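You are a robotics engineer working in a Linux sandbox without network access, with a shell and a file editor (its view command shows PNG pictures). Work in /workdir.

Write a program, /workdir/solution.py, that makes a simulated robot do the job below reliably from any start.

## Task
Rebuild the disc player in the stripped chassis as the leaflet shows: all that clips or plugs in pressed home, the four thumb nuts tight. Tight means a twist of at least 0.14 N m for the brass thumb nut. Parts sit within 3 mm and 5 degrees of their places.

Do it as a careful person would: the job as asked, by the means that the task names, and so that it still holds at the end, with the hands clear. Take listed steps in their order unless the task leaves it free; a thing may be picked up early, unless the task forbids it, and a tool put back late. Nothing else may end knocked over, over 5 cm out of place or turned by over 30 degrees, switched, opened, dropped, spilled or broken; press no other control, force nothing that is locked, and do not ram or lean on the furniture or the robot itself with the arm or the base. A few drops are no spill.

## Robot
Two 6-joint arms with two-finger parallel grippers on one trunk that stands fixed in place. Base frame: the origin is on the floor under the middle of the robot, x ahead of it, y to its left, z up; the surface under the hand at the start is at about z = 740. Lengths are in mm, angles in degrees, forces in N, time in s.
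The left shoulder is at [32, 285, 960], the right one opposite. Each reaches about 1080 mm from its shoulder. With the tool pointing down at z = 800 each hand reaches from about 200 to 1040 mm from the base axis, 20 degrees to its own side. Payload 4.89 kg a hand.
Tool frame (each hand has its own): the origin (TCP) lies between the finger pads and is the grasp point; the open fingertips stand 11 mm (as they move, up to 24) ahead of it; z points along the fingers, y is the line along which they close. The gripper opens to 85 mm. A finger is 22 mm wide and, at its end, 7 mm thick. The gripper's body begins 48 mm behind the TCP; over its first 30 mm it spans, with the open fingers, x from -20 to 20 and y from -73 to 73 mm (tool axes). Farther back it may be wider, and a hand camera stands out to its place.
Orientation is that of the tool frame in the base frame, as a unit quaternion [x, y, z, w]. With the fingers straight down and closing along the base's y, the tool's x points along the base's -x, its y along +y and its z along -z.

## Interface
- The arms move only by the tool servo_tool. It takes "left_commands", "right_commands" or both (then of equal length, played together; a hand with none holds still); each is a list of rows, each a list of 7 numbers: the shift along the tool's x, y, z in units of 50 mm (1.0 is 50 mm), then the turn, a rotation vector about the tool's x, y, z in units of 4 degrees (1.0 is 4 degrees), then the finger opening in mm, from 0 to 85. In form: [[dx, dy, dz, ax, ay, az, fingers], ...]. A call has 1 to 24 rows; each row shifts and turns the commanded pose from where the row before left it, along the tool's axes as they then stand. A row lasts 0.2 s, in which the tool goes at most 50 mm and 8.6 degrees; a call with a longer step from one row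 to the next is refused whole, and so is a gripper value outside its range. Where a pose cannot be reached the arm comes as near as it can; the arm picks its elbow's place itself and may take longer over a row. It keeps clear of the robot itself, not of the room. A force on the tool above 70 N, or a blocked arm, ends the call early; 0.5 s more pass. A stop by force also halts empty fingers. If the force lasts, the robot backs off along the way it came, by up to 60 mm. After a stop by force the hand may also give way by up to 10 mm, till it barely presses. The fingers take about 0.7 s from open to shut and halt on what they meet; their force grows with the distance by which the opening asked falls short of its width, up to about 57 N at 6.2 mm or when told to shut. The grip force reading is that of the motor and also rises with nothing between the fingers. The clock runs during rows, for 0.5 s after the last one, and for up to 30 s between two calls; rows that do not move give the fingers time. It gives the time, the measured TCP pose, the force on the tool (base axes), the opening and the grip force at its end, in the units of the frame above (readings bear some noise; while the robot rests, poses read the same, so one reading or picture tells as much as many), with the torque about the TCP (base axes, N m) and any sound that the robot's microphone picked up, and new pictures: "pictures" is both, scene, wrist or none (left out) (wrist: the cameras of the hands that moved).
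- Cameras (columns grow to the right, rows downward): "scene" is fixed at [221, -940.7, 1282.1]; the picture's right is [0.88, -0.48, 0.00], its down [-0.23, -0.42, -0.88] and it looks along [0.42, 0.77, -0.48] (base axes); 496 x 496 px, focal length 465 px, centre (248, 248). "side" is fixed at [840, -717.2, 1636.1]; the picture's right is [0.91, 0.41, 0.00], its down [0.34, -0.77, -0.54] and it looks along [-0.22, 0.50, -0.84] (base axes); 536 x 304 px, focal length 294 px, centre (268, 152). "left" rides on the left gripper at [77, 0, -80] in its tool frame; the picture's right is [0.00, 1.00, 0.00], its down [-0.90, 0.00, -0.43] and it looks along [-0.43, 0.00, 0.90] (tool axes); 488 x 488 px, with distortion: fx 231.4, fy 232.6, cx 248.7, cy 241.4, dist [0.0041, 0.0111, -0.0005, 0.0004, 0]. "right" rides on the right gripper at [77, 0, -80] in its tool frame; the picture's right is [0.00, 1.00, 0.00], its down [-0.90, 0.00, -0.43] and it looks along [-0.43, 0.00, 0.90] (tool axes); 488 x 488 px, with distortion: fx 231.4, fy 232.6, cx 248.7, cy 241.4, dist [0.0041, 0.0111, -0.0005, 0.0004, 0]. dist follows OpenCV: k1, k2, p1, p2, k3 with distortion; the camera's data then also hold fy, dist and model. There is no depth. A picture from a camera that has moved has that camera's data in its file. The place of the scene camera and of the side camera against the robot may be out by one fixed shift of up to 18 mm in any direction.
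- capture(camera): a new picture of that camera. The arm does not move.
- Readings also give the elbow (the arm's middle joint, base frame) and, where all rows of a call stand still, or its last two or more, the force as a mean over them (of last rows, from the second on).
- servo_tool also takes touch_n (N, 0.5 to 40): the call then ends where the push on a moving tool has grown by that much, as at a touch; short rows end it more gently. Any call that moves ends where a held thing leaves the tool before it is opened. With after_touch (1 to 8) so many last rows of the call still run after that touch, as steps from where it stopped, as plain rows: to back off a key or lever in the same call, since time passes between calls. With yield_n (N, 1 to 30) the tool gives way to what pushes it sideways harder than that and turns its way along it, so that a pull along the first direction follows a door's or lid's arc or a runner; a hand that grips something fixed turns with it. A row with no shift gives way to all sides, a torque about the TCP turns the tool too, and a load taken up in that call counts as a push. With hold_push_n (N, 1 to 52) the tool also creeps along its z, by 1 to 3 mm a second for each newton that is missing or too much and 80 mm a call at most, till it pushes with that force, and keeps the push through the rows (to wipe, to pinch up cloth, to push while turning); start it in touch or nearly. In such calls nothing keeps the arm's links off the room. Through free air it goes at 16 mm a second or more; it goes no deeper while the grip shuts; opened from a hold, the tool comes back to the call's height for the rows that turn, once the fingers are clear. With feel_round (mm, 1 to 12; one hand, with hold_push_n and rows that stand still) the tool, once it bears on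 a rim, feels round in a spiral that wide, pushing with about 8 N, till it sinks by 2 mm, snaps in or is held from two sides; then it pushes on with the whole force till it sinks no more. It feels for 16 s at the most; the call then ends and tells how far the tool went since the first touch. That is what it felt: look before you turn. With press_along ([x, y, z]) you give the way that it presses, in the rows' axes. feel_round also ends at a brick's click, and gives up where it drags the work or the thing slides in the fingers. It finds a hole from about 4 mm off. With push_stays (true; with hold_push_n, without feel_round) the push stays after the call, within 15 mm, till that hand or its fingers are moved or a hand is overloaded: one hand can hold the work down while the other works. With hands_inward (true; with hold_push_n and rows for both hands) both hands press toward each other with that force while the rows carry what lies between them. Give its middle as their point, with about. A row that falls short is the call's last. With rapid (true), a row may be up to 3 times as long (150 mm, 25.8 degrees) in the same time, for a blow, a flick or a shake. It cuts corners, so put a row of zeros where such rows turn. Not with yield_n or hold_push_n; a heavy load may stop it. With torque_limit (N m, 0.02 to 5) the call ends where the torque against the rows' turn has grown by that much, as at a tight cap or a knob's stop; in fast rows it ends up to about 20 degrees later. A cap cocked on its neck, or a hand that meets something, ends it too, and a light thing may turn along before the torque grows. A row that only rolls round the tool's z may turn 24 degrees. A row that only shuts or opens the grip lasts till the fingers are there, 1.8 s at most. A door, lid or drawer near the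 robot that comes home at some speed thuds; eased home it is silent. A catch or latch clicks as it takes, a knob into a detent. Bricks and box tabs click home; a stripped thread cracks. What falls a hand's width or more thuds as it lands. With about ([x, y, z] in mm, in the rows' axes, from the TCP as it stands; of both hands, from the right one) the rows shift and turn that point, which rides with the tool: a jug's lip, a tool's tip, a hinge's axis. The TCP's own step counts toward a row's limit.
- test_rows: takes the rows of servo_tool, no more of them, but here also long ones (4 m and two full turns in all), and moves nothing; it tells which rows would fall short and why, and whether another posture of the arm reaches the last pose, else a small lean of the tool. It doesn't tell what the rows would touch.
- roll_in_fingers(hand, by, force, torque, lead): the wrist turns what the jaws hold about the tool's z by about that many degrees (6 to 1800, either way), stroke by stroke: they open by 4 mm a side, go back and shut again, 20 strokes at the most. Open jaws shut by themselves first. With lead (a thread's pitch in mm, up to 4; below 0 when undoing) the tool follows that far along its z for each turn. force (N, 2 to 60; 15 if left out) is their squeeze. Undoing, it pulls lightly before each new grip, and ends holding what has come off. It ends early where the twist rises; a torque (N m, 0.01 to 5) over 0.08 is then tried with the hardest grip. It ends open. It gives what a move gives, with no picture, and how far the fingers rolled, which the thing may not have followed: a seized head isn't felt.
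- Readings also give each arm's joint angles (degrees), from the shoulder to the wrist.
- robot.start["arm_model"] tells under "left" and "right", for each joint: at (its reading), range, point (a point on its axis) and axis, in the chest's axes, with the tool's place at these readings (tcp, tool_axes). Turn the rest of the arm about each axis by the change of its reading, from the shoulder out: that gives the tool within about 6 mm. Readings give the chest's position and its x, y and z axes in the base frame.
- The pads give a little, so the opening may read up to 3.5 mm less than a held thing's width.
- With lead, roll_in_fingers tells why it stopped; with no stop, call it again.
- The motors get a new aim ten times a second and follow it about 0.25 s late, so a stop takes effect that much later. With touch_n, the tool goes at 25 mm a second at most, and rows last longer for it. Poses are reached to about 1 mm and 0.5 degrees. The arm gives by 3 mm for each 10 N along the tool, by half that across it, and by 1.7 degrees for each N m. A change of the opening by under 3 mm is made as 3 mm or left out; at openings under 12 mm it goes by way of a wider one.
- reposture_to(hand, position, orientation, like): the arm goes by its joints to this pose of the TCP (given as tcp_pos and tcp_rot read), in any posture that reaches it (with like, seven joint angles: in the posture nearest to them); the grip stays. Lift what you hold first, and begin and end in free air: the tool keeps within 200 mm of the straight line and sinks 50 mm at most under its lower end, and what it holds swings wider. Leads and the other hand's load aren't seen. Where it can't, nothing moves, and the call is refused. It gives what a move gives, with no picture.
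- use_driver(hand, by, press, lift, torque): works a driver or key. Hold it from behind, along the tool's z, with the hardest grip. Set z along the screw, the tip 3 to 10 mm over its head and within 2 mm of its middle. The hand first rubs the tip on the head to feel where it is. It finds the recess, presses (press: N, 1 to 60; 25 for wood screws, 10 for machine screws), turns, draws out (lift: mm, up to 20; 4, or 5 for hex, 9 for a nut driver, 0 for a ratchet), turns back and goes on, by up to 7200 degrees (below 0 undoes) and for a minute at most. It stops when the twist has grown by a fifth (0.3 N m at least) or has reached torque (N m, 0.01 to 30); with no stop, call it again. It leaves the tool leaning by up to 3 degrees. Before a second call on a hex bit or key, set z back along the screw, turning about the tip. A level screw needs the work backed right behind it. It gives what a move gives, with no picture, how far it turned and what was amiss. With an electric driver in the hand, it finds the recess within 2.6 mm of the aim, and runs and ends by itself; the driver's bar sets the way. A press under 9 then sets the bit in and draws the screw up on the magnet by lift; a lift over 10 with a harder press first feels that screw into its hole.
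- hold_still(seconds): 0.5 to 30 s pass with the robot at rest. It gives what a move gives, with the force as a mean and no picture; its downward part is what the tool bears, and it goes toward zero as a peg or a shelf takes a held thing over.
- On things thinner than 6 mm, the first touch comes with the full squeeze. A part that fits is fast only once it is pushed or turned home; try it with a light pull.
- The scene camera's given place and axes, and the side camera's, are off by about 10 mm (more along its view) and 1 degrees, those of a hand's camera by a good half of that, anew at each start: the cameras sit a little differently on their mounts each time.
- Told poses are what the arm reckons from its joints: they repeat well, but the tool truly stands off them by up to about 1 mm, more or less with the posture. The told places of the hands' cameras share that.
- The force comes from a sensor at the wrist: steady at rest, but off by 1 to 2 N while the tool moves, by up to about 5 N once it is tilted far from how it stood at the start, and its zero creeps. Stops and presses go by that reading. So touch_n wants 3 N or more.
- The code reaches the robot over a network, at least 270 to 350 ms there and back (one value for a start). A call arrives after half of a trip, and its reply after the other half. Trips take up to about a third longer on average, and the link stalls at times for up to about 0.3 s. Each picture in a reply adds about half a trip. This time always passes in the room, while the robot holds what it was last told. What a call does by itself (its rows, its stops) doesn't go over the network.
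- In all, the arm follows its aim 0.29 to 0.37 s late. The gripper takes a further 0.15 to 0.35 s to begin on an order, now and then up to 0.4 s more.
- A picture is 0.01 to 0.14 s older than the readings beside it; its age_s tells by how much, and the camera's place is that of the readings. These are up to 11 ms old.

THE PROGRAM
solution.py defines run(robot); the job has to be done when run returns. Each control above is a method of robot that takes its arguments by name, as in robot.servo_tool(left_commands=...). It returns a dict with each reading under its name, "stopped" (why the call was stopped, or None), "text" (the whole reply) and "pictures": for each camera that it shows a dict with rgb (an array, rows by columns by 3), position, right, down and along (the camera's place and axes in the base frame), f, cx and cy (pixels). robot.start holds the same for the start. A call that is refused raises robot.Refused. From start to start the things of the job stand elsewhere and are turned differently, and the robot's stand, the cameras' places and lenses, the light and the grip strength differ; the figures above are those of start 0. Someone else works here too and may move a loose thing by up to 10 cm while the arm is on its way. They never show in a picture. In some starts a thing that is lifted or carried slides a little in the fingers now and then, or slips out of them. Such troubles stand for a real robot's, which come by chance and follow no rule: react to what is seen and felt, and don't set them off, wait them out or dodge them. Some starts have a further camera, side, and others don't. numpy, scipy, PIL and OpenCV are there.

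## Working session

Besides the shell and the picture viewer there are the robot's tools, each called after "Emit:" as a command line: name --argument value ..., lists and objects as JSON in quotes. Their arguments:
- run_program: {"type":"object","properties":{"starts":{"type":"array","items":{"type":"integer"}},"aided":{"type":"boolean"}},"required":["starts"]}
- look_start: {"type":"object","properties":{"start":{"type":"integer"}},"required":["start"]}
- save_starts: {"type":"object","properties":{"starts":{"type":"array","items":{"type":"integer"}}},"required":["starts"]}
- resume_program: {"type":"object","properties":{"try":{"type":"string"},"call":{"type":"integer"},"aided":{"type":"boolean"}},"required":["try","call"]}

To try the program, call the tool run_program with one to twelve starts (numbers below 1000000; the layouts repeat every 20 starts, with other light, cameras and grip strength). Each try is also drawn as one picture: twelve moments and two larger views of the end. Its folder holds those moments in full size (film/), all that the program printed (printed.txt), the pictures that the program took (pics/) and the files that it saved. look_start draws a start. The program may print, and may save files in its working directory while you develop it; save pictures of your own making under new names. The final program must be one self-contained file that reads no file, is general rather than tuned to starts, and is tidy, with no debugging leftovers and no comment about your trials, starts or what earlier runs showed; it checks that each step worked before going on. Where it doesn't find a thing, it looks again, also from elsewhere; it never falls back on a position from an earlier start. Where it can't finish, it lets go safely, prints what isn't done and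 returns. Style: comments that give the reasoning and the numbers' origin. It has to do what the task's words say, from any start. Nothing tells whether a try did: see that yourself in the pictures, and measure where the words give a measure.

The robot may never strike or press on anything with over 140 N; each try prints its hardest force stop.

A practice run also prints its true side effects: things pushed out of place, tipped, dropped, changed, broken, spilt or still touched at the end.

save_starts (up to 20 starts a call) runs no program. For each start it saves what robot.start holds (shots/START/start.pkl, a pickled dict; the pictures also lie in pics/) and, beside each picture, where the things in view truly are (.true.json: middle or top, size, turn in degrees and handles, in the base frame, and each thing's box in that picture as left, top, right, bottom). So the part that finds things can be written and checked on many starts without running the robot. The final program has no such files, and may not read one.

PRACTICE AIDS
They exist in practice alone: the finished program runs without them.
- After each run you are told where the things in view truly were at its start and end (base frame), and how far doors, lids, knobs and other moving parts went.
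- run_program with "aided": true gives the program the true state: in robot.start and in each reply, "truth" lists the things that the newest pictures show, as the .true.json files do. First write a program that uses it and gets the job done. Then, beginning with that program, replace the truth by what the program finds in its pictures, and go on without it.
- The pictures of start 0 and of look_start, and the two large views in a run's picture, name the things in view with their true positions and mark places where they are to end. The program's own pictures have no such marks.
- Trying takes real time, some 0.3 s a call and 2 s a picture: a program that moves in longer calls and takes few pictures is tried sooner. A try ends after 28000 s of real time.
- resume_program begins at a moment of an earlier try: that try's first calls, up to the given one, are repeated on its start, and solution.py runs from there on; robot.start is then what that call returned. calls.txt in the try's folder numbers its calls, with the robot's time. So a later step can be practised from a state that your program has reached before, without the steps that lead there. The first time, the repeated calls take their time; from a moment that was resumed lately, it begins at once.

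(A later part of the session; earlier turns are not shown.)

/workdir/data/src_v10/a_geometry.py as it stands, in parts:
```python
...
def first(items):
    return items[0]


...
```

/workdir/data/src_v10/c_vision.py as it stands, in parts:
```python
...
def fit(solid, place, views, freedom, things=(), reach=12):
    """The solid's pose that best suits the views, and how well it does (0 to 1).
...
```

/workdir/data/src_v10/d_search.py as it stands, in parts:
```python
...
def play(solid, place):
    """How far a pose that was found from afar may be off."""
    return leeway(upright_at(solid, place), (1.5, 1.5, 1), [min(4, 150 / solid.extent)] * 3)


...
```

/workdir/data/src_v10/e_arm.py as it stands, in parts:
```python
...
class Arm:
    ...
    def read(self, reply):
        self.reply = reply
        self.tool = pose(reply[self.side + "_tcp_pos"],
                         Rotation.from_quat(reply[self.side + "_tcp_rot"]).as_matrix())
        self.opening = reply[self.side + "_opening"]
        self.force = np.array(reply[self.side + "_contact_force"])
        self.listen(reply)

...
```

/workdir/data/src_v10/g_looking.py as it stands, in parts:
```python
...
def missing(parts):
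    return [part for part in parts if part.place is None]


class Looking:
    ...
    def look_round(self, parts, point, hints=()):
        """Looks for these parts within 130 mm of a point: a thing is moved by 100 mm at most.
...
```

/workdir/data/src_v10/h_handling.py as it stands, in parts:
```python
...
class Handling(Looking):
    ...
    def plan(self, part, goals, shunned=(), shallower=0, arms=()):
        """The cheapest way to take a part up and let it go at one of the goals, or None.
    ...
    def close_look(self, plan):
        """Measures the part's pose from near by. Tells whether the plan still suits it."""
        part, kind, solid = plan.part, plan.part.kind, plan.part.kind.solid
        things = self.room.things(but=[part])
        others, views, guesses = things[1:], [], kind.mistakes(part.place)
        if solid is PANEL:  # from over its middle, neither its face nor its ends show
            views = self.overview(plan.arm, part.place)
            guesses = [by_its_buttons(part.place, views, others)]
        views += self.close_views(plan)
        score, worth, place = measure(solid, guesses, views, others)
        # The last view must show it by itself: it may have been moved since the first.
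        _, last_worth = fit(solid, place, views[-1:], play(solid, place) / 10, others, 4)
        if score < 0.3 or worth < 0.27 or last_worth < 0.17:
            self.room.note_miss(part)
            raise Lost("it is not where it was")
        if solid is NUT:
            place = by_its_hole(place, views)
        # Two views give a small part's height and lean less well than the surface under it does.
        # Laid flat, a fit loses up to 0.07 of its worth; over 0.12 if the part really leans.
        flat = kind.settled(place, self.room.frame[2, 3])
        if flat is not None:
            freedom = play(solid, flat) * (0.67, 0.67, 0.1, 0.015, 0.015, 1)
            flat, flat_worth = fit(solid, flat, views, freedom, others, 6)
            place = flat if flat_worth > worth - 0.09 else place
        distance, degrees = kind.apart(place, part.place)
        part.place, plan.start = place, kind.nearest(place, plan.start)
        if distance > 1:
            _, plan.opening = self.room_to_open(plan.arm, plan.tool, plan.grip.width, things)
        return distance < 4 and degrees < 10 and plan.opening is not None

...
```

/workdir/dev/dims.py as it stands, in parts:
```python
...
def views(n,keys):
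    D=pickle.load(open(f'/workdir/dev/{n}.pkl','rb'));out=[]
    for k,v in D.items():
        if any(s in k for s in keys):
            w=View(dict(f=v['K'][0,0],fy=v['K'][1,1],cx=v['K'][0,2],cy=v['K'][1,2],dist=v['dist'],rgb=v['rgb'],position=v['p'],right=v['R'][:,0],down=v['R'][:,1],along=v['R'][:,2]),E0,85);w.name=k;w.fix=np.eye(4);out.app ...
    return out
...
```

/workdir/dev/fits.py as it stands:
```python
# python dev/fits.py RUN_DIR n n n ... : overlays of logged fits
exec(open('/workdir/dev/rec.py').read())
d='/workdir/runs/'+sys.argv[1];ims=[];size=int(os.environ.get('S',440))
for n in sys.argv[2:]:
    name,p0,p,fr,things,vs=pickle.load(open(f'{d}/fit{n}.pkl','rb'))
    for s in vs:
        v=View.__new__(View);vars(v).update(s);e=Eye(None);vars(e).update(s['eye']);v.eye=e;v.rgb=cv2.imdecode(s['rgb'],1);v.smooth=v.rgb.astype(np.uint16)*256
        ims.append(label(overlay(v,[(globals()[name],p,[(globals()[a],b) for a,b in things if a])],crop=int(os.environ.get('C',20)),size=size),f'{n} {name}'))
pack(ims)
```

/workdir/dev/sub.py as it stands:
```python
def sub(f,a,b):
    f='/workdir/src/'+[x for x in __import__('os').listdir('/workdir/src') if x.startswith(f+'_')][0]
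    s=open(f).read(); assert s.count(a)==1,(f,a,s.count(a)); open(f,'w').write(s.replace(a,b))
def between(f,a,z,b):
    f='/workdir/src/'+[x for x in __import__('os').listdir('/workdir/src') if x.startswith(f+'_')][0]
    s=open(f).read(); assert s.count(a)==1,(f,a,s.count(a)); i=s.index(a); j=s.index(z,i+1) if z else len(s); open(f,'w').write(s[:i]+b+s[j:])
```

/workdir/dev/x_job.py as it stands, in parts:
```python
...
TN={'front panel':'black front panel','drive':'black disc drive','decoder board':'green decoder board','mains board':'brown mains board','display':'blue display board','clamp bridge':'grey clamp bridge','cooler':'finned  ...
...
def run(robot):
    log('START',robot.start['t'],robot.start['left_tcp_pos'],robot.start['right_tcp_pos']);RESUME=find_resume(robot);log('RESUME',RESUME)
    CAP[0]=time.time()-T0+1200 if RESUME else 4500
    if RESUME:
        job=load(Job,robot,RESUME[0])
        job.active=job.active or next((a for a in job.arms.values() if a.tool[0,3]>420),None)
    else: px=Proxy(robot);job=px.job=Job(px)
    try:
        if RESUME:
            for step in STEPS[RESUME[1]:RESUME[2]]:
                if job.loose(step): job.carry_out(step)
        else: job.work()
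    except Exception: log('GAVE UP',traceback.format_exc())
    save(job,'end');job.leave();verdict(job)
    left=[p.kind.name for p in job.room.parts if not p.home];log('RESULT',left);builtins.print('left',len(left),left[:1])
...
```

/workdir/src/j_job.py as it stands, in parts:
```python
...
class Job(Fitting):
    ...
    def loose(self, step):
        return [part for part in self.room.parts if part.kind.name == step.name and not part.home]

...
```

```bash
cd /workdir; grep -v "^    fit" runs/053_start150/log.txt | cut -c1-170 | head -50; awk '/step 16/{f=1} f{print; n++} n>50{exit}' runs/044_start150/log.txt | grep -v "^    fit" | cut -c1-170; ls runs/053_start150/pics | wc -l
```

```text
START 2402.5 [399.1, 328.2, 999.1] [725.7, -138.1, 911.5]
RESUME ('/workdir/runs/044_start150/ck574.pkl', 16, 18)
CHECKPOINT 574 step 16 display real 2 cpu 0
PLAN display None
  575 t2406 r 11r j85  @ [-327.0,-255.2,252.3] F [2.8,-1.4,0.6] M [0.18,0.4,0.02] o 85.2 0.0 
   look_along [False]
PLAN display None
   look_along ['[-64.9,-180.2,-1.1] z[0.0,1.0,0.0] x[-0.1,-0.0,1.0]']
   DRAG None
PLAN display None
   look_round [False]
PLAN display None
   look_round [False]
PLAN display None
   look_round [False]
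PLAN display None
   look_round [False]
PLAN display None
   look_round [False]
PLAN display None
   look_along [False]
PLAN display None
   look_along ['[-57.2,-187.5,15.5] z[-0.0,-0.4,-0.9] x[-0.0,-0.9,0.4]']
   DRAG [-35.0,-60.6,0.0]
PLAN display 160.1 right open 0 grip None -> shove from [-57.2,-187.5,15.5] z[-0.0,-0.4,-0.9] x[-0.0,-0.9,0.4]
display: it is not where it was
  641 t2859 r 6r j85 {'touch_n': 20} @ [-55.9,-194.5,118.9] F [2.2,-1.3,-0.5] M [0.17,0.33,-0.01] o 85.2 0.2 
   look_round ['[-56.6,-187.8,15.4] z[-0.0,-0.3,-0.9] x[0.0,-0.9,0.3]']
   DRAG [-35.0,-60.6,0.0]
PLAN display 160.5 right open 0 grip None -> shove from [-56.6,-187.8,15.4] z[-0.0,-0.3,-0.9] x[0.0,-0.9,0.3]
display: it is not where it was
  650 t2910 r 6r j85 {'touch_n': 20} @ [-55.8,-195.3,119.6] F [2.9,-1.0,-0.7] M [0.13,0.41,0.0] o 85.2 0.1 
   look_round ['[-56.8,-187.4,15.8] z[-0.0,-0.4,-0.9] x[0.0,-0.9,0.4]']
   DRAG [-35.0,-60.6,0.0]
PLAN display 159.8 right open 0 grip None -> shove from [-56.8,-187.4,15.8] z[-0.0,-0.4,-0.9] x[0.0,-0.9,0.4]
display: it is not where it was
  659 t2963 r 6r j85 {'touch_n': 20} @ [-55.4,-195.6,119.8] F [2.4,-1.2,-0.5] M [0.15,0.35,0.01] o 85.2 0.0 
   look_round [False]
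PLAN display None
   look_round [False]
PLAN display None
   look_round [False]
PLAN display None
   look_round [False]
PLAN display None
   look_round [False]
PLAN display None
   look_round [False]
PLAN display None
   look_along [False]
CHECKPOINT 484 step 16 display real 3259 cpu 126
PLAN display 7.3 right open 32.3 grip 4 -> mat from [146.9,-221.5,4.2] z[1.0,0.1,0.1] x[0.1,0.0,-1.0]
  485 t1880 r 24r j85  @ [153.0,-280.4,105.4] F [1.8,-0.3,-0.1] M [0.03,0.26,0.01] o 85.2 0.0 
   seen True [146.9,-221.8,4.7] z[1.0,0.1,-0.0] x[-0.0,-0.0,-1.0] truth-belief [-0.5,0.2,0.7]
  488 t1886 r 3r j32  @ [151.1,-220.9,57.7] F [2.0,-1.2,-0.5] M [0.15,0.28,0.01] o 32.9 0.1 
  489 t1889 r 6r j32 {'touch_n': 6} @ [151.2,-221.1,28.4] F [1.9,-0.9,-0.2] M [0.12,0.25,0.02] o 32.9 0.1 
  491 t1892 r 3r j0  @ [151.3,-221.1,27.4] F [2.0,-1.2,0.0] M [0.16,0.26,0.02] o 20.9 60.1 
  492 t1894 r 5r j0 {'touch_n': 25} @ [151.1,-221.4,47.1] F [2.0,-1.2,-0.8] M [0.15,0.28,-0.01] o 20.9 59.8 
  494 t1903 r 11r j0 {'touch_n': 12} @ [-72.1,-281.1,58.5] F [2.3,-0.9,-0.5] M [0.1,0.32,0.01] o 20.9 59.7 
  495 t1905 r 4r j0 {'touch_n': 6} @ [-72.3,-281.1,40.3] F [2.4,-0.9,-0.3] M [0.12,0.32,0.01] o 20.9 60.5 
  496 t1908 r 10r j0 {'touch_n': 4} @ [-72.4,-281.2,27.2] F [1.6,-1.2,-0.3] M [0.15,0.23,0.02] o 20.9 59.7 r9 TOUCH
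  497 t1909 r 2r j25  @ [-72.4,-281.2,27.2] F [1.8,-1.0,0.0] M [0.14,0.24,0.02] o 24.7 0.0 
PLAN display 3.7 right open 83.6 grip 3 -> seat from [-70.0,-285.0,4.7] z[-0.5,0.9,0.0] x[-0.0,0.0,-1.0]
  499 t1917 r 23r j85  @ [-139.0,-274.8,57.3] F [2.1,-2.8,-0.4] M [0.22,0.15,-0.07] o 85.2 0.0 
   seen True [-70.3,-285.2,4.7] z[-0.5,0.9,-0.0] x[-0.0,-0.0,-1.0] truth-belief [-0.4,0.2,0.7]
  501 t1921 r 3r j84  @ [-87.3,-253.8,50.4] F [2.1,-2.3,-1.0] M [0.1,0.11,-0.08] o 85.2 0.0 
  502 t1923 r 9r j84 {'touch_n': 6} @ [-74.0,-278.0,22.3] F [1.6,-2.1,-0.6] M [0.13,0.11,-0.02] o 85.2 0.2 
  503 t1926 r 3r j0  @ [-74.1,-277.8,22.7] F [1.9,-2.0,-0.4] M [0.12,0.14,-0.04] o 72.0 59.0 
  504 t1928 r 5r j0 {'touch_n': 25} @ [-74.6,-278.1,42.0] F [2.1,-3.3,-1.7] M [0.16,0.12,-0.04] o 72.0 59.7 
  505 t1931 r 13r j84  @ [-72.5,-217.3,161.1] F [2.2,-2.3,-0.1] M [0.2,0.2,0.04] o 84.5 0.2 heard: thud
DROP display [-72.5,-217.3,161.1]
  507 t1935 r 1r j0  @ [-72.9,-217.3,160.9] F [2.1,-2.0,-0.2] M [0.17,0.18,0.03] o 0.0 47.9 
display: dropped on purpose
  509 t1941 r 14r j85  @ [-0.8,-63.2,163.9] F [2.3,-1.3,-0.6] M [0.18,0.33,-0.04] o 85.2 0.1 
   look_round ['[-56.9,-187.4,16.7] z[0.0,0.4,0.9] x[-0.0,-0.9,0.4]']
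TRUTH ['[-56.5,-187.1,16.4]']
   DRAG None
PLAN display None
   look_round ['[-56.5,-187.5,16.5] z[-0.0,0.4,0.9] x[-0.0,-0.9,0.4]']
TRUTH ['[-56.5,-187.1,16.4]']
   DRAG None
PLAN display None
   look_along [False]
PLAN display None
260
```

```bash
cd /workdir && sed -n 60,186p src/g_looking.py
```

```text
            spot = apply(frame, np.add(camera, (dx, arm.sign * dy, 0)))
            tool = moved(tool, spot - (tool @ arm.eye.on_tool)[:3, 3])
            if self.can_go(arm, tool, jaw, 8):
                self.travel(arm, tool, jaw, look=True)
                return arm.view()
        return None

    def look_at(self, arm, point, offsets, height=200, tilt=12):
        """Views from a height over the mat, at these level offsets from a point."""
        x, y, _ = apply(inverse(self.room.frame), point)
        views = [self.look_from(arm, (x + dx, y + dy, height), tilt=tilt) for dx, dy in offsets]
        return [view for view in views if view]

    def get_bearings(self, arm):
        """Finds the chassis and corrects the arm's camera by it. Returns the views taken."""
        start = self.robot.start
        views = [View(start["pictures"][arm.side], arm.eye, start[arm.side + "_opening"])]
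        for x, y in ((590, 60), (500, 0), (680, 0), (590, 200)):  # where both arms can work
            self.travel(arm, shift(x, arm.sign * y, BENCH + 300) @ DOWN, 85, look=True)
            views.append(arm.view())
            find_fingers(arm.eye, views[-2:])
            frame, worth = find_chassis(views[-1:])
            if worth > 0.24:  # a chassis scores over 0.3
                break
        else:
            raise Trouble("the chassis was not found")
        self.room.frame = self.room.chassis = frame
        for x, y, yaw, tilt, jaw in ((-90, 20, 0, 0, 60), (-20, 160, -75, 0, 25),
                                     (0, -30, 75, 0, 85), (-140, 120, 0, -12, 85)):
            views.append(self.look_from(arm, (x, arm.sign * y, 200), arm.sign * yaw, tilt, jaw))
        views = [view for view in views[1:] if view]
        self.room.frame = self.room.chassis = calibrate(arm.eye, views, frame)[0]
        find_cast(arm.eye, views, self.room.frame)
        return views

    def overview(self, arm, place):
        """Two views of a place from in front and above."""
        return self.look_at(arm, place[:3, 3], [(-110, -110), (-110, 110)], tilt=0)

    def see_chassis(self, arm):
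        """Finds the chassis anew from above, in case it has been shifted."""
        room = self.room
        views = self.look_at(arm, room.chassis[:3, 3], [(-60, -60), (-60, 60)], 260)
        parts = [(part.kind.solid, inverse(room.chassis) @ part.place)
                 for part in room.parts if part.home]
        for guess in (room.chassis, find_chassis(views)[0]) if views else ():
            place, worth = fit_chassis(guess, views, (14, 6), parts)
            if worth > 0.3:
                room.move_chassis(place)
                break

    def sweep(self, arm, height=220, offset=0):
        """Views that show each spot on an arm's side of the bench from two places or more."""
        stations = [(-240, 270), (-100, 270), (40, 270), (110, 120 + 40 * arm.sign), (180, 270),
                    (180, 400), (40, 400), (-100, 400), (-240, 400)]
        return self.look_at(arm, self.room.frame[:3, 3],
                            [(x + offset, arm.sign * (y - offset)) for x, y in stations], height)

    def find(self, parts, views, area, fallen=False, hints=()):
        """Looks for these parts in an area of the player's frame and near the hinted poses, and
        notes those that show. For the bench the chassis is blanked out of the pictures; if they
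        may have fallen, its inside is searched as well, and they may lie askew."""
        if not views:
            return
        room, hiders = self.room, [(LEAFLET, self.room.frame @ self.room.leaflet)]
        outside = Relief(views, room.frame, area, hiders + [(CHASSIS, room.chassis)])
        ways = [(outside, on_the_bench)]
        if fallen:
            whole = Relief(views, room.frame, area, hiders)
            ways += [(whole, in_the_chassis), (whole, askew)]
        for kind in KINDS.values():
            wanted = [part for part in missing(parts) if part.kind is kind]
            if not wanted:
                continue
            things = [each for each in room.things() if each[0] not in (GROUND, FURNITURE)]
            covers = [each for each in things if each[0] is not HOLDERS]
            lists = [candidates(kind, [*kind.rests, *kind.falls * fallen], relief,
                                stances(kind, relief, relief.heights(covers)), len(wanted) + 8)
                     for relief, stances in ways]
            found = search(kind, len(wanted), lists + [[hints]], views, things + room.decoys)
            for part, place in zip(wanted, found):
                part.place = place

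    def look_round(self, parts, point, hints=()):
        """Looks for these parts within 130 mm of a point: a thing is moved by 100 mm at most.
        The panel's two ends show together only from farther off."""
        x, y, _ = apply(inverse(self.room.frame), point)
        scale = 1.7 if missing(parts)[0].kind.solid is PANEL else 1
        offsets = scale * np.array([(-70, -35), (-70, 35), (50, 60), (50, -60)])
        views = self.look_at(self.arms[1 if y > 0 else -1], point, offsets, scale * 200)
        self.find(parts, views, ((x - 130, y - 130), (x + 130, y + 130)), True, hints)

    def look_along(self, parts, side, height):
        self.find(parts, self.sweep(self.arms[side], height, 35), AREAS[side], True)

    def searches(self, parts, height):
        """Looks for these parts that together cover the bench, from other places than the
        survey's. Each is a function, to be called while a part is still missing."""
        points = [(130, 130, 0), (130, -90, 0), (0, 90, 0), (0, -90, 0), (-190, 0, 0)]
        return ([functools.partial(self.look_along, parts, side, height) for side in self.arms]
                + [functools.partial(self.look_round, parts, point)
                   for point in apply(self.room.frame, points)])

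    def survey(self):
        """Finds the chassis, the leaflet and the loose parts."""
        room, swept = self.room, {0: []}
        self.park(self.arms[-1])
        for side, arm in self.arms.items():
            swept[0] += self.get_bearings(arm)
            swept[side] = self.sweep(arm)
        for side in self.arms:  # a sweep's rear and inner views show what is behind the chassis
            for view in swept[side]:
                x, y, _ = apply(inverse(room.frame), view.camera[:3, 3])
                if x - side * y / 2 > -130:
                    swept[0].append(view)
        leaflet, worth = find_leaflet(swept[0], room.frame)
        if worth > 0.4:
            room.leaflet = inverse(room.frame) @ leaflet
        for side in (0, 1, -1):
            expected = [part for part in room.parts if part.kind.side == side]
            self.find(expected, swept[side], AREAS[side])
        for side in (1, -1):
            if missing(room.parts):
                self.find(room.parts, swept[side], AREAS[side])
        for look in self.searches(room.parts, 170):
            if missing(room.parts):
                look()
```

```bash
cd /workdir && grep -n -B1 -A14 "PLAN display 160" runs/053_start150/log.txt | cut -c1-150 | head -50
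```

```text
24-   DRAG [-35.0,-60.6,0.0]
25:PLAN display 160.1 right open 0 grip None -> shove from [-57.2,-187.5,15.5] z[-0.0,-0.4,-0.9] x[-0.0,-0.9,0.4]
26-    fit#1 DISPLAY 2 v d [0.3,-0.2,0.09] [0.8,-0.0,0.2] w 0.37
27-    fit#2 DISPLAY 2 v d [0.03,0.0,0.09] [0.0,0.1,-0.0] w 0.37
28-    fit#3 DISPLAY 2 v d [0.25,-0.25,0.4] [-1.5,-0.3,0.5] w 0.21
29-    fit#4 DISPLAY 2 v d [0.07,0.02,0.24] [-0.0,-0.5,0.0] w 0.21
30-    fit#5 DISPLAY 1 v d [0.0,0.0,0.0] [0.0,0.0,0.0] w 0.00
31-display: it is not where it was
32-  641 t2859 r 6r j85 {'touch_n': 20} @ [-55.9,-194.5,118.9] F [2.2,-1.3,-0.5] M [0.17,0.33,-0.01] o 85.2 0.2 
33-    fit#6 CHASSIS 2 v d [0.21,0.03,0.52] [0.0,-0.0,0.0] w 0.45
34-    fit#7 CHASSIS 2 v d [-0.01,-0.01,0.05] [0.0,-0.0,0.0] w 0.46
35-   look_round ['[-56.6,-187.8,15.4] z[-0.0,-0.3,-0.9] x[0.0,-0.9,0.3]']
36-   DRAG [-35.0,-60.6,0.0]
37:PLAN display 160.5 right open 0 grip None -> shove from [-56.6,-187.8,15.4] z[-0.0,-0.3,-0.9] x[0.0,-0.9,0.3]
38-    fit#8 DISPLAY 2 v d [-0.53,-0.36,-0.3] [-0.0,0.1,-0.2] w 0.47
39-    fit#9 DISPLAY 2 v d [-0.05,-0.01,-0.17] [-0.0,-0.0,-0.0] w 0.47
40-    fit#10 DISPLAY 2 v d [-0.05,-1.9,0.1] [2.4,0.5,-0.1] w 0.29
41-    fit#11 DISPLAY 2 v d [0.0,-0.0,-0.08] [0.0,0.4,-0.0] w 0.29
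42-    fit#12 DISPLAY 1 v d [0.0,0.0,0.0] [0.0,0.0,0.0] w 0.00
43-display: it is not where it was
44-  650 t2910 r 6r j85 {'touch_n': 20} @ [-55.8,-195.3,119.6] F [2.9,-1.0,-0.7] M [0.13,0.41,0.0] o 85.2 0.1 
45-    fit#13 CHASSIS 2 v d [-0.34,-0.01,-0.1] [0.0,-0.0,0.0] w 0.47
46-    fit#14 CHASSIS 2 v d [-0.0,-0.0,-0.01] [0.0,-0.0,0.0] w 0.47
47-   look_round ['[-56.8,-187.4,15.8] z[-0.0,-0.4,-0.9] x[0.0,-0.9,0.4]']
48-   DRAG [-35.0,-60.6,0.0]
49-PLAN display 159.8 right open 0 grip None -> shove from [-56.8,-187.4,15.8] z[-0.0,-0.4,-0.9] x[0.0,-0.9,0.4]
50-    fit#15 DISPLAY 2 v d [-0.17,-0.5,-0.26] [0.8,-0.6,-0.3] w 0.37
51-    fit#16 DISPLAY 2 v d [-0.07,-0.02,-0.17] [-0.0,-0.2,0.0] w 0.37
```

```bash
cd /workdir && grep -n "def fit(" -A32 src/c_vision.py; grep -n "def edges" -A32 src/c_vision.py
```

```text
212:def fit(solid, place, views, freedom, things=(), reach=12):
213-    """The solid's pose that best suits the views, and how well it does (0 to 1).
214-
215-    freedom is a leeway() round place; reach is how many pixels off the first guess may be."""
216-    total, sets = np.zeros(6), []
217-    for reach, width in [(reach, None)] * (reach > 5) + [(5, 2.0), (4, 1.2), (4, 0.8)]:
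218-        sets = list(filter(len, (view.edges(solid, place, things, reach) for view in views)))
219-        if sum(map(len, sets)) < 12:
220-            return place, 0.0
221-        slopes = [edges.slope @ freedom for edges in sets]
222-        if width:
223-            step = refine_step(sets, slopes, -total, width)
224-        else:
225-            step = best_step(sets, slopes, -total)
226-        total, place = total + step, place @ twist(freedom @ step)
227-    return place, worth_of(sets, slopes, step)
228-
229-
230-def find_fingers(eye, views):
231-    """A first correction of the camera's seat, which may be out by 20 mm along its view."""
232-    tries = []
233-    for along in (0, -9, 9, -18, 18):
234-        eye.mount = shift(0, 0, along)
235-        tries.append((calibrate(eye, views)[1], eye.mount))
236-    _, eye.mount = max(tries, key=first)
237-
238-
239-def calibrate(eye, views, frame=None):
240-    """Corrects the camera's seat by its own fingers and, if its pose is roughly given, by the
241-    chassis. Returns the chassis's pose and the fit's worth.
242-
243-    The fingers fix where the camera sits, and the chassis from several sides how it is turned."""
244-    freedom = np.diag([5, 5, 5] + [0.05 if frame is None else 0.5] * 3 + [3, 3, 2, 0.02, 0.02, 0.6])
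36:    def edges(self, solid, place, things, reach):
37-        spacing = np.clip(round(solid.extent / 20) / 2 + 0.5, 1, 3)
38-        return Edges(self, solid, inverse(self.camera) @ place, self.hiders(things), reach, spacing)
39-
40-    def known_edges(self, solid, place):
41-        """The edges of a thing whose pose is known; they are asked for over and over."""
42-        key = solid, place.tobytes()
43-        if key not in self.cache:
44-            self.cache[key] = self.edges(solid, place, (), 1)
45-        return self.cache[key]
46-
47-    def project(self, points):
48-        """Pixels of points given in the camera's frame, by OpenCV's lens model."""
49-        depth = np.maximum(points[..., 2], 1e-3)
50-        x, y = np.clip(points[..., 0] / depth, -2, 2), np.clip(points[..., 1] / depth, -2, 2)
51-        k1, k2, p1, p2, k3 = self.dist
52-        r = x * x + y * y
53-        scale = 1 + r * (k1 + r * (k2 + r * k3))
54-        return np.stack([x * scale + 2 * p1 * x * y + p2 * (r + 2 * x * x),
55-                         y * scale + p1 * (r + 2 * y * y) + 2 * p2 * x * y],
56-                        axis=-1) * self.focal + self.centre
57-
58-    def inside(self, pixels, border=6):
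59-        return ((pixels > border) & (pixels < np.array(self.rgb.shape[1::-1]) - border)).all(-1)
60-
61-    def shows(self, points, hiders):
62-        """Which of these points in the camera's frame are in the picture and not hidden."""
63-        keep = self.inside(self.project(points)) & (points[:, 2] > 20)
64-        keep[keep] = (first_hit(hiders, np.zeros(3), unit(points[keep]))
65-                      > np.linalg.norm(points[keep], axis=1) - 1.5)
66-        return keep
67-
68-    def rays(self):
```

```bash
cd /workdir && python3 - <<'E'
exec(open('dev/sub.py').read())
sub('h','''        # The last view must show it by itself: it may have been moved since the first.
        _, last_worth = fit(solid, place, views[-1:], play(solid, place) / 10, others, 4)
        if score < 0.3 or worth < 0.27 or last_worth < 0.17:
''','''        # It may have been moved since the first view, so the last must show it by itself. If it
        # is hidden from there, that view's worth is nil and tells nothing.
        _, last_worth = fit(solid, place, views[-1:], play(solid, place) / 10, others, 4)
        if score < 0.3 or worth < 0.27 or 0 < last_worth < 0.17:
''')
E
grep -n "def worth_of" -A12 src/c_vision.py
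cat > dev/patch.py <<'E'
# practice only: on a resume, first looks where the missing part truly lies
_co3=Job.carry_out
def co3(self,step):
    for part in missing(self.loose(step)):
        T=[t for c in ('scene','left','right') for t in self.robot.capture(camera=c).get('truth') or [] if t['name']==TN[step.name] and 'centre' in t]
        at=T[0]['centre'] if T else eval(open('/workdir/dev/at.txt').read())
        self.look_round([part],np.array(at,float))
    _co3(self,step)
Job.carry_out=co3
E
echo "[671,-262,764]" > dev/at.txt; echo "1 16" > dev/resume.txt; sed -i 's/T0+1200 if RESUME/T0+700 if RESUME/' dev/x_job.py
```

```text
166:def worth_of(sets, slopes, step):
167-    """From 0 to 1: how much contrast lies within about a pixel of the edges after this step."""
168-    weights = [edges.nearest(slope @ step, 1.2)[1] for edges, slope in zip(sets, slopes)]
169-    return np.concatenate(weights).mean()
170-
171-
172-def best_step(sets, slopes, start):
173-    """The step, a few units from start at most, that lays the edges on the most contrast.
174-
175-    A random search that narrows on its best tries, so that no single wrong edge can trap it."""
176-    strength, slope = np.vstack([edges.strength for edges in sets]), np.vstack(slopes)
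177-    random = np.random.default_rng(0)
178-    few = random.permutation(len(slope))[:500]
```

Emit:
resume_program --try "044_start150" --call 574 --aided true

```text
start 150: the program ran to its end; ended at 2995 s after 92 calls; force stops 0; side effects: none; picture: runs/054_start150/film.png
truly, at the start (base frame, mm): stripped player chassis middle [727.0, -75.0, 777.0], turned -90.0 degrees; mains switch block middle [840.0, 347.0, 762.0], turned 78.0 degrees; blue rubber damper middle [604.0, 134.0, 746.0], turned -65.0 degrees; blue rubber damper middle [502.0, 119.0, 746.0], turned -77.0 degrees; blue rubber damper middle [913.0, 161.0, 754.0], turned -34.0 degrees; blue rubber damper middle [900.0, 373.0, 747.0], turned 2.0 degrees; black disc drive middle [697.0, 210.0, 764.0], turned -90.0 degrees; blue display board middle [874.0, -296.0, 753.0], turned -84.0 degrees; black front panel middle [884.0, -35.0, 771.0], turned -90.0 degrees; brown mains board middle [834.0, 215.0, 762.0], turned 0.0 degrees; green decoder board middle [700.0, -337.0, 762.0], turned -90.0 degrees; white ceramic fuse middle [897.0, 290.0, 751.0], turned -2.0 degrees; finned cooler middle [814.0, -313.0, 758.0], turned -90.0 degrees; tuner module middle [759.0, -405.0, 754.0], turned 165.0 degrees; brass thumb nut middle [786.0, -442.0, 754.0], turned 105.0 degrees; brass thumb nut middle [604.0, -506.0, 748.0], turned -124.0 degrees
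truly, at the end (base frame, mm): stripped player chassis middle [727.0, -75.0, 777.0], turned -90.0 degrees; mains switch block middle [820.0, 63.0, 791.0], turned -90.0 degrees; blue rubber damper middle [679.0, -11.0, 769.0], turned -97.0 degrees; blue rubber damper middle [679.0, -123.0, 769.0], turned 68.0 degrees; black disc drive middle [735.0, -67.0, 791.0], turned -90.0 degrees; blue display board middle [671.0, -262.0, 764.0], turned 0.0 degrees; black front panel middle [884.0, -35.0, 771.0], turned -90.0 degrees; brown mains board middle [735.0, 63.0, 785.0], turned -90.0 degrees; green decoder board middle [742.0, -203.0, 785.0], turned -90.0 degrees; white ceramic fuse middle [695.0, 63.0, 782.0], turned -90.0 degrees; finned cooler middle [701.0, -201.0, 786.0], turned -90.0 degrees; tuner module middle [750.0, -234.0, 790.0], turned -90.0 degrees; brass thumb nut middle [791.0, -11.0, 788.0], turned 139.0 degrees; brass thumb nut middle [679.0, -123.0, 788.0], turned -155.0 degrees; brass thumb nut middle [679.0, -11.0, 788.0], turned 169.0 degrees; brass thumb nut middle [791.0, -123.0, 788.0], turned -45.0 degrees
left 2 ['display']
```

```bash
cd /workdir; grep -v "^    fit" runs/054_start150/log.txt | cut -c1-170 | head -70
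```

```text
START 2402.5 [399.1, 328.2, 999.1] [725.7, -138.1, 911.5]
RESUME ('/workdir/runs/053_start150/ck574.pkl', 16, 17)
  578 t2407 r 6r j85  @ [-66.1,-226.1,105.5] F [2.8,-1.2,-0.6] M [0.16,0.41,-0.04] o 85.2 0.0 
   look_round ['[-56.8,-187.4,15.6] z[0.0,0.4,0.9] x[0.0,-0.9,0.4]']
CHECKPOINT 581 step 16 display real 40 cpu 31
   DRAG [0.0,-70.0,0.0]
PLAN display 1.2 right open 0 grip None -> shove from [-56.8,-187.4,15.6] z[0.0,0.4,0.9] x[0.0,-0.9,0.4]
display: it is not where it was
  584 t2451 r 6r j85 {'touch_n': 20} @ [-56.1,-194.9,119.0] F [2.3,-0.9,-0.3] M [0.11,0.3,0.0] o 85.2 0.1 
   look_round ['[-56.8,-187.6,16.1] z[0.0,0.4,0.9] x[0.0,-0.9,0.4]']
   DRAG [0.0,-70.0,0.0]
PLAN display 1.2 right open 0 grip None -> shove from [-56.8,-187.6,16.1] z[0.0,0.4,0.9] x[0.0,-0.9,0.4]
display: it is not where it was
  593 t2502 r 6r j85 {'touch_n': 20} @ [-56.0,-195.6,120.0] F [2.4,-1.8,-0.5] M [0.26,0.34,0.01] o 85.2 0.0 
   look_round ['[-56.8,-187.6,15.8] z[0.0,0.4,0.9] x[0.0,-0.9,0.4]']
   DRAG [0.0,-70.0,0.0]
PLAN display 1.2 right open 0 grip None -> shove from [-56.8,-187.6,15.8] z[0.0,0.4,0.9] x[0.0,-0.9,0.4]
display: it is not where it was
  602 t2555 r 6r j85 {'touch_n': 20} @ [-55.8,-194.8,119.1] F [2.4,-1.0,-0.6] M [0.12,0.33,0.0] o 85.2 0.0 
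   look_round [False]
PLAN display None
   look_along [False]
PLAN display None
   look_along ['[-40.3,-503.4,6.3] z[0.8,0.5,-0.3] x[0.2,0.2,1.0]']
PLAN display 4.1 right open 48 grip 9 -> hand from [-40.3,-503.4,6.3] z[0.8,0.5,-0.3] x[0.2,0.2,1.0]
display: it is not where it was
  631 t2730 r 6r j85 {'touch_n': 20} @ [-10.3,-503.4,85.3] F [3.0,-1.7,-0.5] M [0.21,0.42,-0.14] o 85.2 0.0 
   look_round [False]
PLAN display None
   look_round [False]
PLAN display None
   look_round [False]
PLAN display None
   look_round [False]
PLAN display None
   look_round [False]
PLAN display None
   look_round [False]
PLAN display None
GAVE UP Traceback (most recent call last):
  File "<string>", line 65, in run
  File "<string>", line 8, in co3
  File "<string>", line 27, in co
  File "/workdir/src/j_job.py", line 125, in carry_out
    plan = self.choose(step, shunned) or self.look_anew(step, shunned, searches)
                                         ~~~~~~~~~~~~~~^^^^^^^^^^^^^^^^^^^^^^^^^
  File "/workdir/src/j_job.py", line 105, in look_anew
    look()
    ~~~~^^
  File "<string>", line 14, in g
  File "/workdir/src/g_looking.py", line 153, in look_along
    self.find(parts, self.sweep(self.arms[side], height, 35), AREAS[side], True)
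                     ~~~~~~~~~~^^^^^^^^^^^^^^^^^^^^^^^^^^^^^
  File "/workdir/src/g_looking.py", line 115, in sweep
    return self.look_at(arm, self.room.frame[:3, 3],
           ~~~~~~~~~~~~^^^^^^^^^^^^^^^^^^^^^^^^^^^^^
                        [(x + offset, arm.sign * (y - offset)) for x, y in stations], height)
                        ^^^^^^^^^^^^^^^^^^^^^^^^^^^^^^^^^^^^^^^^^^^^^^^^^^^^^^^^^^^^^^^^^^^^^
  File "/workdir/src/g_looking.py", line 70, in look_at
    views = [self.look_from(arm, (x + dx, y + dy, height), tilt=tilt) for dx, dy in offsets]
             ~~~~~~~~~~~~~~^^^^^^^^^^^^^^^^^^^^^^^^^^^^^^^^^^^^^^^^^^
  File "/workdir/src/g_looking.py", line 63, in look_from
    self.travel(arm, tool, jaw, look=True)
    ~~~~~~~~~~~^^^^^^^^^^^^^^^^^^^^^^^^^^^
  File "/workdir/src/g_looking.py", line 36, in travel
    arrived = arm.move(way, jaw, rest=1, look=look)
  File "/workdir/src/e_arm.py", line 128, in move
    self.read(self.robot.servo_tool(**commands, pictures=pictures, **options))
              ~~~~~~~~~~~~~~~~~~~~~^^^^^^^^^^^^^^^^^^^^^^^^^^^^^^^^^^^^^^^^^^
  File "<string>", line 13, in g
```

```bash
cd /workdir && grep -n -A7 "PLAN display 1.2" runs/054_start150/log.txt | cut -c1-120 | head -26; python3 dev/fits.py 054_start150 2 5 2>&1 | tail -3
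```

```text
7:PLAN display 1.2 right open 0 grip None -> shove from [-56.8,-187.4,15.6] z[0.0,0.4,0.9] x[0.0,-0.9,0.4]
8-    fit#1 DISPLAY 2 v d [-0.33,0.04,0.45] [0.2,-0.4,0.2] w 0.37
9-    fit#2 DISPLAY 2 v d [-0.02,-0.01,0.32] [-0.0,-0.4,0.0] w 0.36
10-    fit#3 DISPLAY 2 v d [0.01,1.32,-0.85] [3.7,0.2,-0.0] w 0.15
11-    fit#4 DISPLAY 2 v d [-0.25,0.39,-0.66] [1.4,-0.1,0.1] w 0.17
12-    fit#5 DISPLAY 1 v d [0.0,-0.03,0.01] [0.0,0.0,0.0] w 0.10
13-display: it is not where it was
14-  584 t2451 r 6r j85 {'touch_n': 20} @ [-56.1,-194.9,119.0] F [2.3,-0.9,-0.3] M [0.11,0.3,0.0] o 85.2 0.1 
--
19:PLAN display 1.2 right open 0 grip None -> shove from [-56.8,-187.6,16.1] z[0.0,0.4,0.9] x[0.0,-0.9,0.4]
20-    fit#8 DISPLAY 2 v d [0.05,-0.06,-0.37] [0.2,-0.4,0.2] w 0.35
21-    fit#9 DISPLAY 2 v d [-0.04,-0.02,-0.19] [-0.0,-0.0,0.0] w 0.35
22-    fit#10 DISPLAY 2 v d [-0.01,1.53,-0.51] [5.3,0.4,0.1] w 0.16
23-    fit#11 DISPLAY 2 v d [-0.07,0.24,-0.3] [0.8,0.5,0.0] w 0.17
24-    fit#12 DISPLAY 1 v d [0.0,0.02,-0.0] [-0.0,-0.0,-0.0] w 0.10
25-display: it is not where it was
26-  593 t2502 r 6r j85 {'touch_n': 20} @ [-56.0,-195.6,120.0] F [2.4,-1.8,-0.5] M [0.26,0.34,0.01] o 85.2 0.0 
--
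31:PLAN display 1.2 right open 0 grip None -> shove from [-56.8,-187.6,15.8] z[0.0,0.4,0.9] x[0.0,-0.9,0.4]
32-    fit#15 DISPLAY 2 v d [-0.07,-0.16,-0.18] [0.5,-0.6,-0.0] w 0.36
33-    fit#16 DISPLAY 2 v d [-0.03,-0.11,-0.42] [0.1,0.4,-0.2] w 0.35
34-    fit#17 DISPLAY 2 v d [1.87,-2.79,-0.01] [-3.3,-1.6,-0.1] w 0.26
35-    fit#18 DISPLAY 2 v d [0.62,-0.05,-0.07] [-0.2,-0.7,0.0] w 0.26
36-    fit#19 DISPLAY 1 v d [-0.0,0.0,-0.0] [-0.0,-0.0,-0.0] w 0.09
37-display: it is not where it was
38-  602 t2555 r 6r j85 {'touch_n': 20} @ [-55.8,-194.8,119.1] F [2.4,-1.0,-0.6] M [0.12,0.33,0.0] o 85.2 0.0 
```

View /workdir/view/a.png

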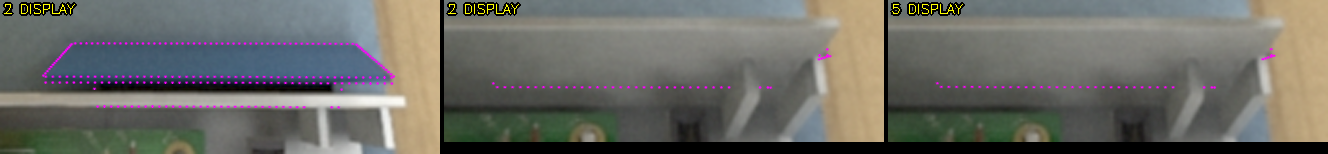

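```bash
cd /workdir && python3 - <<'E'
exec(open('dev/sub.py').read())
sub('h','''        # It may have been moved since the first view, so the last must show it by itself. If it
        # is hidden from there, that view's worth is nil and tells nothing.
        _, last_worth = fit(solid, place, views[-1:], play(solid, place) / 10, others, 4)
        if score < 0.3 or worth < 0.27 or 0 < last_worth < 0.17:
''','''        # The last view must show it by itself: it may have been moved since the first. But what
        # has to be shoved often lies behind a wall from there.
        _, last_worth = fit(solid, place, views[-1:], play(solid, place) / 10, others, 4)
        if score < 0.3 or worth < 0.27 or (last_worth < 0.17 and plan.goal.kind != "shove"):
''')
E
echo "2 16" > dev/resume.txt
```

```text
(no output)
```

Emit:
resume_program --try "044_start150" --call 574 --aided true

```text
start 150: the program ran to its end; ended at 2984 s after 143 calls; force stops 0; side effects: none; picture: runs/055_start150/film.png
truly, at the start (base frame, mm): stripped player chassis middle [727.0, -75.0, 777.0], turned -90.0 degrees; mains switch block middle [840.0, 347.0, 762.0], turned 78.0 degrees; blue rubber damper middle [604.0, 134.0, 746.0], turned -65.0 degrees; blue rubber damper middle [502.0, 119.0, 746.0], turned -77.0 degrees; blue rubber damper middle [913.0, 161.0, 754.0], turned -34.0 degrees; blue rubber damper middle [900.0, 373.0, 747.0], turned 2.0 degrees; black disc drive middle [697.0, 210.0, 764.0], turned -90.0 degrees; blue display board middle [874.0, -296.0, 753.0], turned -84.0 degrees; black front panel middle [884.0, -35.0, 771.0], turned -90.0 degrees; brown mains board middle [834.0, 215.0, 762.0], turned 0.0 degrees; green decoder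 board middle [700.0, -337.0, 762.0], turned -90.0 degrees; white ceramic fuse middle [897.0, 290.0, 751.0], turned -2.0 degrees; finned cooler middle [814.0, -313.0, 758.0], turned -90.0 degrees; tuner module middle [759.0, -405.0, 754.0], turned 165.0 degrees; brass thumb nut middle [786.0, -442.0, 754.0], turned 105.0 degrees; brass thumb nut middle [604.0, -506.0, 748.0], turned -124.0 degrees
truly, at the end (base frame, mm): stripped player chassis middle [727.0, -75.0, 777.0], turned -90.0 degrees; mains switch block middle [820.0, 63.0, 791.0], turned -90.0 degrees; blue rubber damper middle [679.0, -11.0, 769.0], turned -97.0 degrees; blue rubber damper middle [679.0, -123.0, 769.0], turned 68.0 degrees; black disc drive middle [735.0, -67.0, 791.0], turned -90.0 degrees; blue display board middle [671.0, -292.0, 753.0], turned 0.0 degrees; black front panel middle [884.0, -35.0, 771.0], turned -90.0 degrees; brown mains board middle [735.0, 63.0, 785.0], turned -90.0 degrees; green decoder board middle [742.0, -203.0, 785.0], turned -90.0 degrees; white ceramic fuse middle [695.0, 63.0, 782.0], turned -90.0 degrees; finned cooler middle [701.0, -201.0, 786.0], turned -90.0 degrees; tuner module middle [750.0, -234.0, 790.0], turned -90.0 degrees; brass thumb nut middle [791.0, -11.0, 788.0], turned 139.0 degrees; brass thumb nut middle [679.0, -123.0, 788.0], turned -155.0 degrees; brass thumb nut middle [679.0, -11.0, 788.0], turned 169.0 degrees; brass thumb nut middle [791.0, -123.0, 788.0], turned -45.0 degrees
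left 2 ['display']
```

```bash
cd /workdir; grep -v "^    fit" runs/055_start150/log.txt | cut -c1-150 | head -60; tail -2 runs/055_start150/log.txt; echo "[765,14,763]" > dev/at.txt
```

```text
START 2402.5 [399.1, 328.2, 999.1] [725.7, -138.1, 911.5]
RESUME ('/workdir/runs/053_start150/ck574.pkl', 16, 18)
  578 t2407 r 6r j85  @ [-66.1,-226.1,105.5] F [2.8,-1.2,-0.6] M [0.16,0.41,-0.04] o 85.2 0.0 
   look_round ['[-56.8,-187.3,15.8] z[0.0,0.4,0.9] x[0.0,-0.9,0.4]']
CHECKPOINT 581 step 16 display real 26 cpu 16
   DRAG [0.0,-70.0,0.0]
PLAN display 1.2 right open 0 grip None -> shove from [-56.8,-187.3,15.8] z[0.0,0.4,0.9] x[0.0,-0.9,0.4]
   seen True [-56.8,-187.4,16.0] z[-0.0,0.4,0.9] x[0.0,-0.9,0.4] truth-belief [0.3,0.3,0.4]
  584 t2444 r 2r j0  @ [-56.4,-195.1,71.5] F [2.3,-0.5,0.5] M [0.07,0.32,0.02] o 0.0 43.2 
  585 t2447 r 8r j0 {'touch_n': 3} @ [-56.1,-195.2,58.7] F [2.3,-0.7,0.2] M [0.09,0.31,0.02] o 0.0 49.9 r8 TOUCH
  586 t2453 r 24r j0 {'hold_push_n': 4} @ [-56.1,-243.3,44.2] F [2.3,-0.7,-0.4] M [0.08,0.32,0.03] o 0.0 42.7 
  587 t2456 r 11r j0 {'hold_push_n': 4} @ [-55.4,-264.4,27.4] F [1.8,-0.8,-0.3] M [0.09,0.26,0.01] o 0.0 43.5 
  589 t2462 r 13r j85  @ [-68.1,-270.3,104.9] F [3.1,-1.5,-0.6] M [0.2,0.44,-0.04] o 85.2 0.0 
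   look_round ['[-56.3,-216.7,5.1] z[-0.0,1.0,0.0] x[-0.0,0.0,-1.0]']
   DRAG [15.0,-26.0,0.0]
PLAN display 0.8 right open 0 grip None -> shove from [-56.3,-216.7,5.1] z[-0.0,1.0,0.0] x[-0.0,0.0,-1.0]
   seen True [-55.9,-216.9,4.7] z[-0.0,1.0,0.0] x[-0.0,0.0,-1.0] truth-belief [-0.7,0.8,0.7]
  596 t2499 r 1r j0  @ [-56.6,-216.3,102.2] F [2.3,-0.7,-0.1] M [0.08,0.33,0.0] o 0.0 47.2 
  598 t2504 r 8r j0 {'touch_n': 3} @ [-56.3,-216.3,34.3] F [2.5,-1.0,-0.1] M [0.13,0.36,0.02] o 0.0 47.5 r8 TOUCH
  599 t2508 r 15r j0 {'hold_push_n': 4} @ [-41.7,-241.1,24.4] F [0.7,2.0,3.8] M [0.19,0.42,0.0] o 0.0 47.0 
  601 t2512 r 5r j85  @ [-59.2,-286.0,105.0] F [2.9,-1.1,-0.3] M [0.14,0.41,-0.03] o 84.7 0.1 
   look_round ['[-56.3,-217.1,5.6] z[0.0,1.0,0.0] x[0.0,0.0,-1.0]']
   DRAG [15.0,-26.0,0.0]
PLAN display 0.8 right open 0 grip None -> shove from [-56.3,-217.1,5.6] z[0.0,1.0,0.0] x[0.0,0.0,-1.0]
   seen True [-56.1,-217.0,4.7] z[0.0,1.0,0.0] x[-0.0,0.0,-1.0] truth-belief [-0.5,-0.1,0.7]
  608 t2547 r 1r j0  @ [-55.8,-216.8,102.3] F [2.4,-1.2,-0.3] M [0.16,0.34,-0.01] o 0.0 45.4 
  610 t2552 r 8r j0 {'touch_n': 3} @ [-56.1,-216.3,34.3] F [2.9,-1.2,0.5] M [0.17,0.41,0.02] o 0.0 46.0 r8 TOUCH
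  611 t2556 r 15r j0 {'hold_push_n': 4} @ [-41.8,-241.3,24.4] F [-0.8,2.1,4.9] M [0.26,0.37,0.06] o 0.0 45.7 
  613 t2560 r 5r j85  @ [-59.8,-286.5,105.3] F [2.1,-1.0,-0.2] M [0.14,0.3,-0.03] o 85.2 0.1 
   look_round ['[-56.3,-217.1,5.2] z[-0.0,1.0,-0.0] x[-0.0,-0.0,-1.0]']
   DRAG [15.0,-26.0,0.0]
PLAN display 0.8 right open 0 grip None -> shove from [-56.3,-217.1,5.2] z[-0.0,1.0,-0.0] x[-0.0,-0.0,-1.0]
   seen True [-56.0,-217.0,4.7] z[0.0,1.0,0.0] x[-0.0,0.0,-1.0] truth-belief [-0.5,-0.0,0.7]
  620 t2597 r 1r j0  @ [-56.5,-216.5,102.8] F [2.4,-1.2,-0.3] M [0.17,0.35,0.0] o 0.0 47.9 
  622 t2601 r 8r j0 {'touch_n': 3} @ [-56.1,-216.5,34.2] F [2.9,-0.8,0.6] M [0.11,0.4,0.02] o 0.0 47.8 r8 TOUCH
  623 t2605 r 15r j0 {'hold_push_n': 4} @ [-41.5,-241.3,24.4] F [1.3,0.3,2.0] M [0.11,0.43,0.02] o 0.0 47.8 
  625 t2609 r 5r j85  @ [-59.8,-287.1,105.5] F [3.0,-1.2,-0.3] M [0.16,0.41,-0.03] o 84.7 0.0 
   look_round ['[-56.2,-217.3,5.7] z[0.0,1.0,-0.0] x[0.0,-0.0,-1.0]']
   DRAG [15.0,-26.0,0.0]
PLAN display 0.8 right open 0 grip None -> shove from [-56.2,-217.3,5.7] z[0.0,1.0,-0.0] x[0.0,-0.0,-1.0]
   seen True [-56.1,-217.7,4.7] z[0.0,1.0,0.0] x[-0.0,0.0,-1.0] truth-belief [-0.5,0.7,0.7]
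  632 t2647 r 1r j0  @ [-56.2,-217.1,102.5] F [2.6,-0.9,-0.7] M [0.12,0.35,-0.01] o 0.0 47.7 
  634 t2651 r 8r j0 {'touch_n': 3} @ [-55.4,-218.1,34.3] F [1.7,-1.4,3.3] M [0.19,0.46,0.01] o 0.0 48.0 r8 TOUCH
  635 t2655 r 15r j0 {'hold_push_n': 4} @ [-41.5,-242.6,24.8] F [1.2,0.0,3.4] M [0.19,0.46,0.01] o 0.0 48.1 
  637 t2659 r 4r j85  @ [-60.3,-287.0,105.1] F [2.8,-1.3,-0.4] M [0.17,0.4,-0.03] o 85.2 0.0 
   look_round ['[-56.4,-217.4,5.6] z[-0.0,1.0,0.0] x[0.0,0.0,-1.0]']
   DRAG [15.0,-26.0,0.0]
PLAN display 0.8 right open 0 grip None -> shove from [-56.4,-217.4,5.6] z[-0.0,1.0,0.0] x[0.0,0.0,-1.0]
   seen True [-56.0,-217.7,4.7] z[-0.0,1.0,0.0] x[-0.0,0.0,-1.0] truth-belief [-0.6,0.6,0.7]
  644 t2695 r 1r j0  @ [-56.2,-217.0,102.5] F [2.6,-1.0,-0.5] M [0.14,0.36,0.0] o 0.0 47.1 
  646 t2699 r 8r j0 {'touch_n': 3} @ [-56.0,-217.4,34.3] F [1.2,-1.2,3.3] M [0.19,0.37,0.03] o 0.0 47.0 r8 TOUCH
  647 t2703 r 15r j0 {'hold_push_n': 4} @ [-41.4,-241.9,24.6] F [0.3,2.6,4.4] M [0.17,0.49,-0.03] o 0.0 46.7 
  649 t2707 r 5r j85  @ [-58.9,-286.3,105.9] F [2.7,-0.8,-0.2] M [0.1,0.38,-0.02] o 85.2 0.1 
   look_round ['[-56.1,-217.4,5.8] z[-0.0,1.0,0.0] x[0.0,0.0,-1.0]']
   DRAG [15.0,-26.0,0.0]
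PLAN display 0.8 right open 0 grip None -> shove from [-56.1,-217.4,5.8] z[-0.0,1.0,0.0] x[0.0,0.0,-1.0]
   seen True [-56.2,-217.5,4.7] z[-0.0,1.0,0.0] x[-0.0,0.0,-1.0] truth-belief [-0.4,0.5,0.7]
  656 t2743 r 1r j0  @ [-55.4,-216.7,102.5] F [2.4,-1.4,-0.1] M [0.18,0.36,0.01] o 0.0 47.3 
  658 t2747 r 8r j0 {'touch_n': 3} @ [-55.6,-217.0,34.2] F [3.1,-1.2,-0.1] M [0.18,0.43,0.02] o 0.0 47.0 r8 TOUCH
  659 t2751 r 15r j0 {'hold_push_n': 4} @ [-41.3,-242.4,24.5] F [2.0,1.1,2.5] M [0.16,0.41,0.03] o 0.0 47.8 
TRUE {'blue display board': '[18.0,-101.0,-28.0]', 'black front panel': '[248.0,40.0,-15.0]'} unseen ['grey clamp bridge']
RESULT ['display', 'front panel']
```

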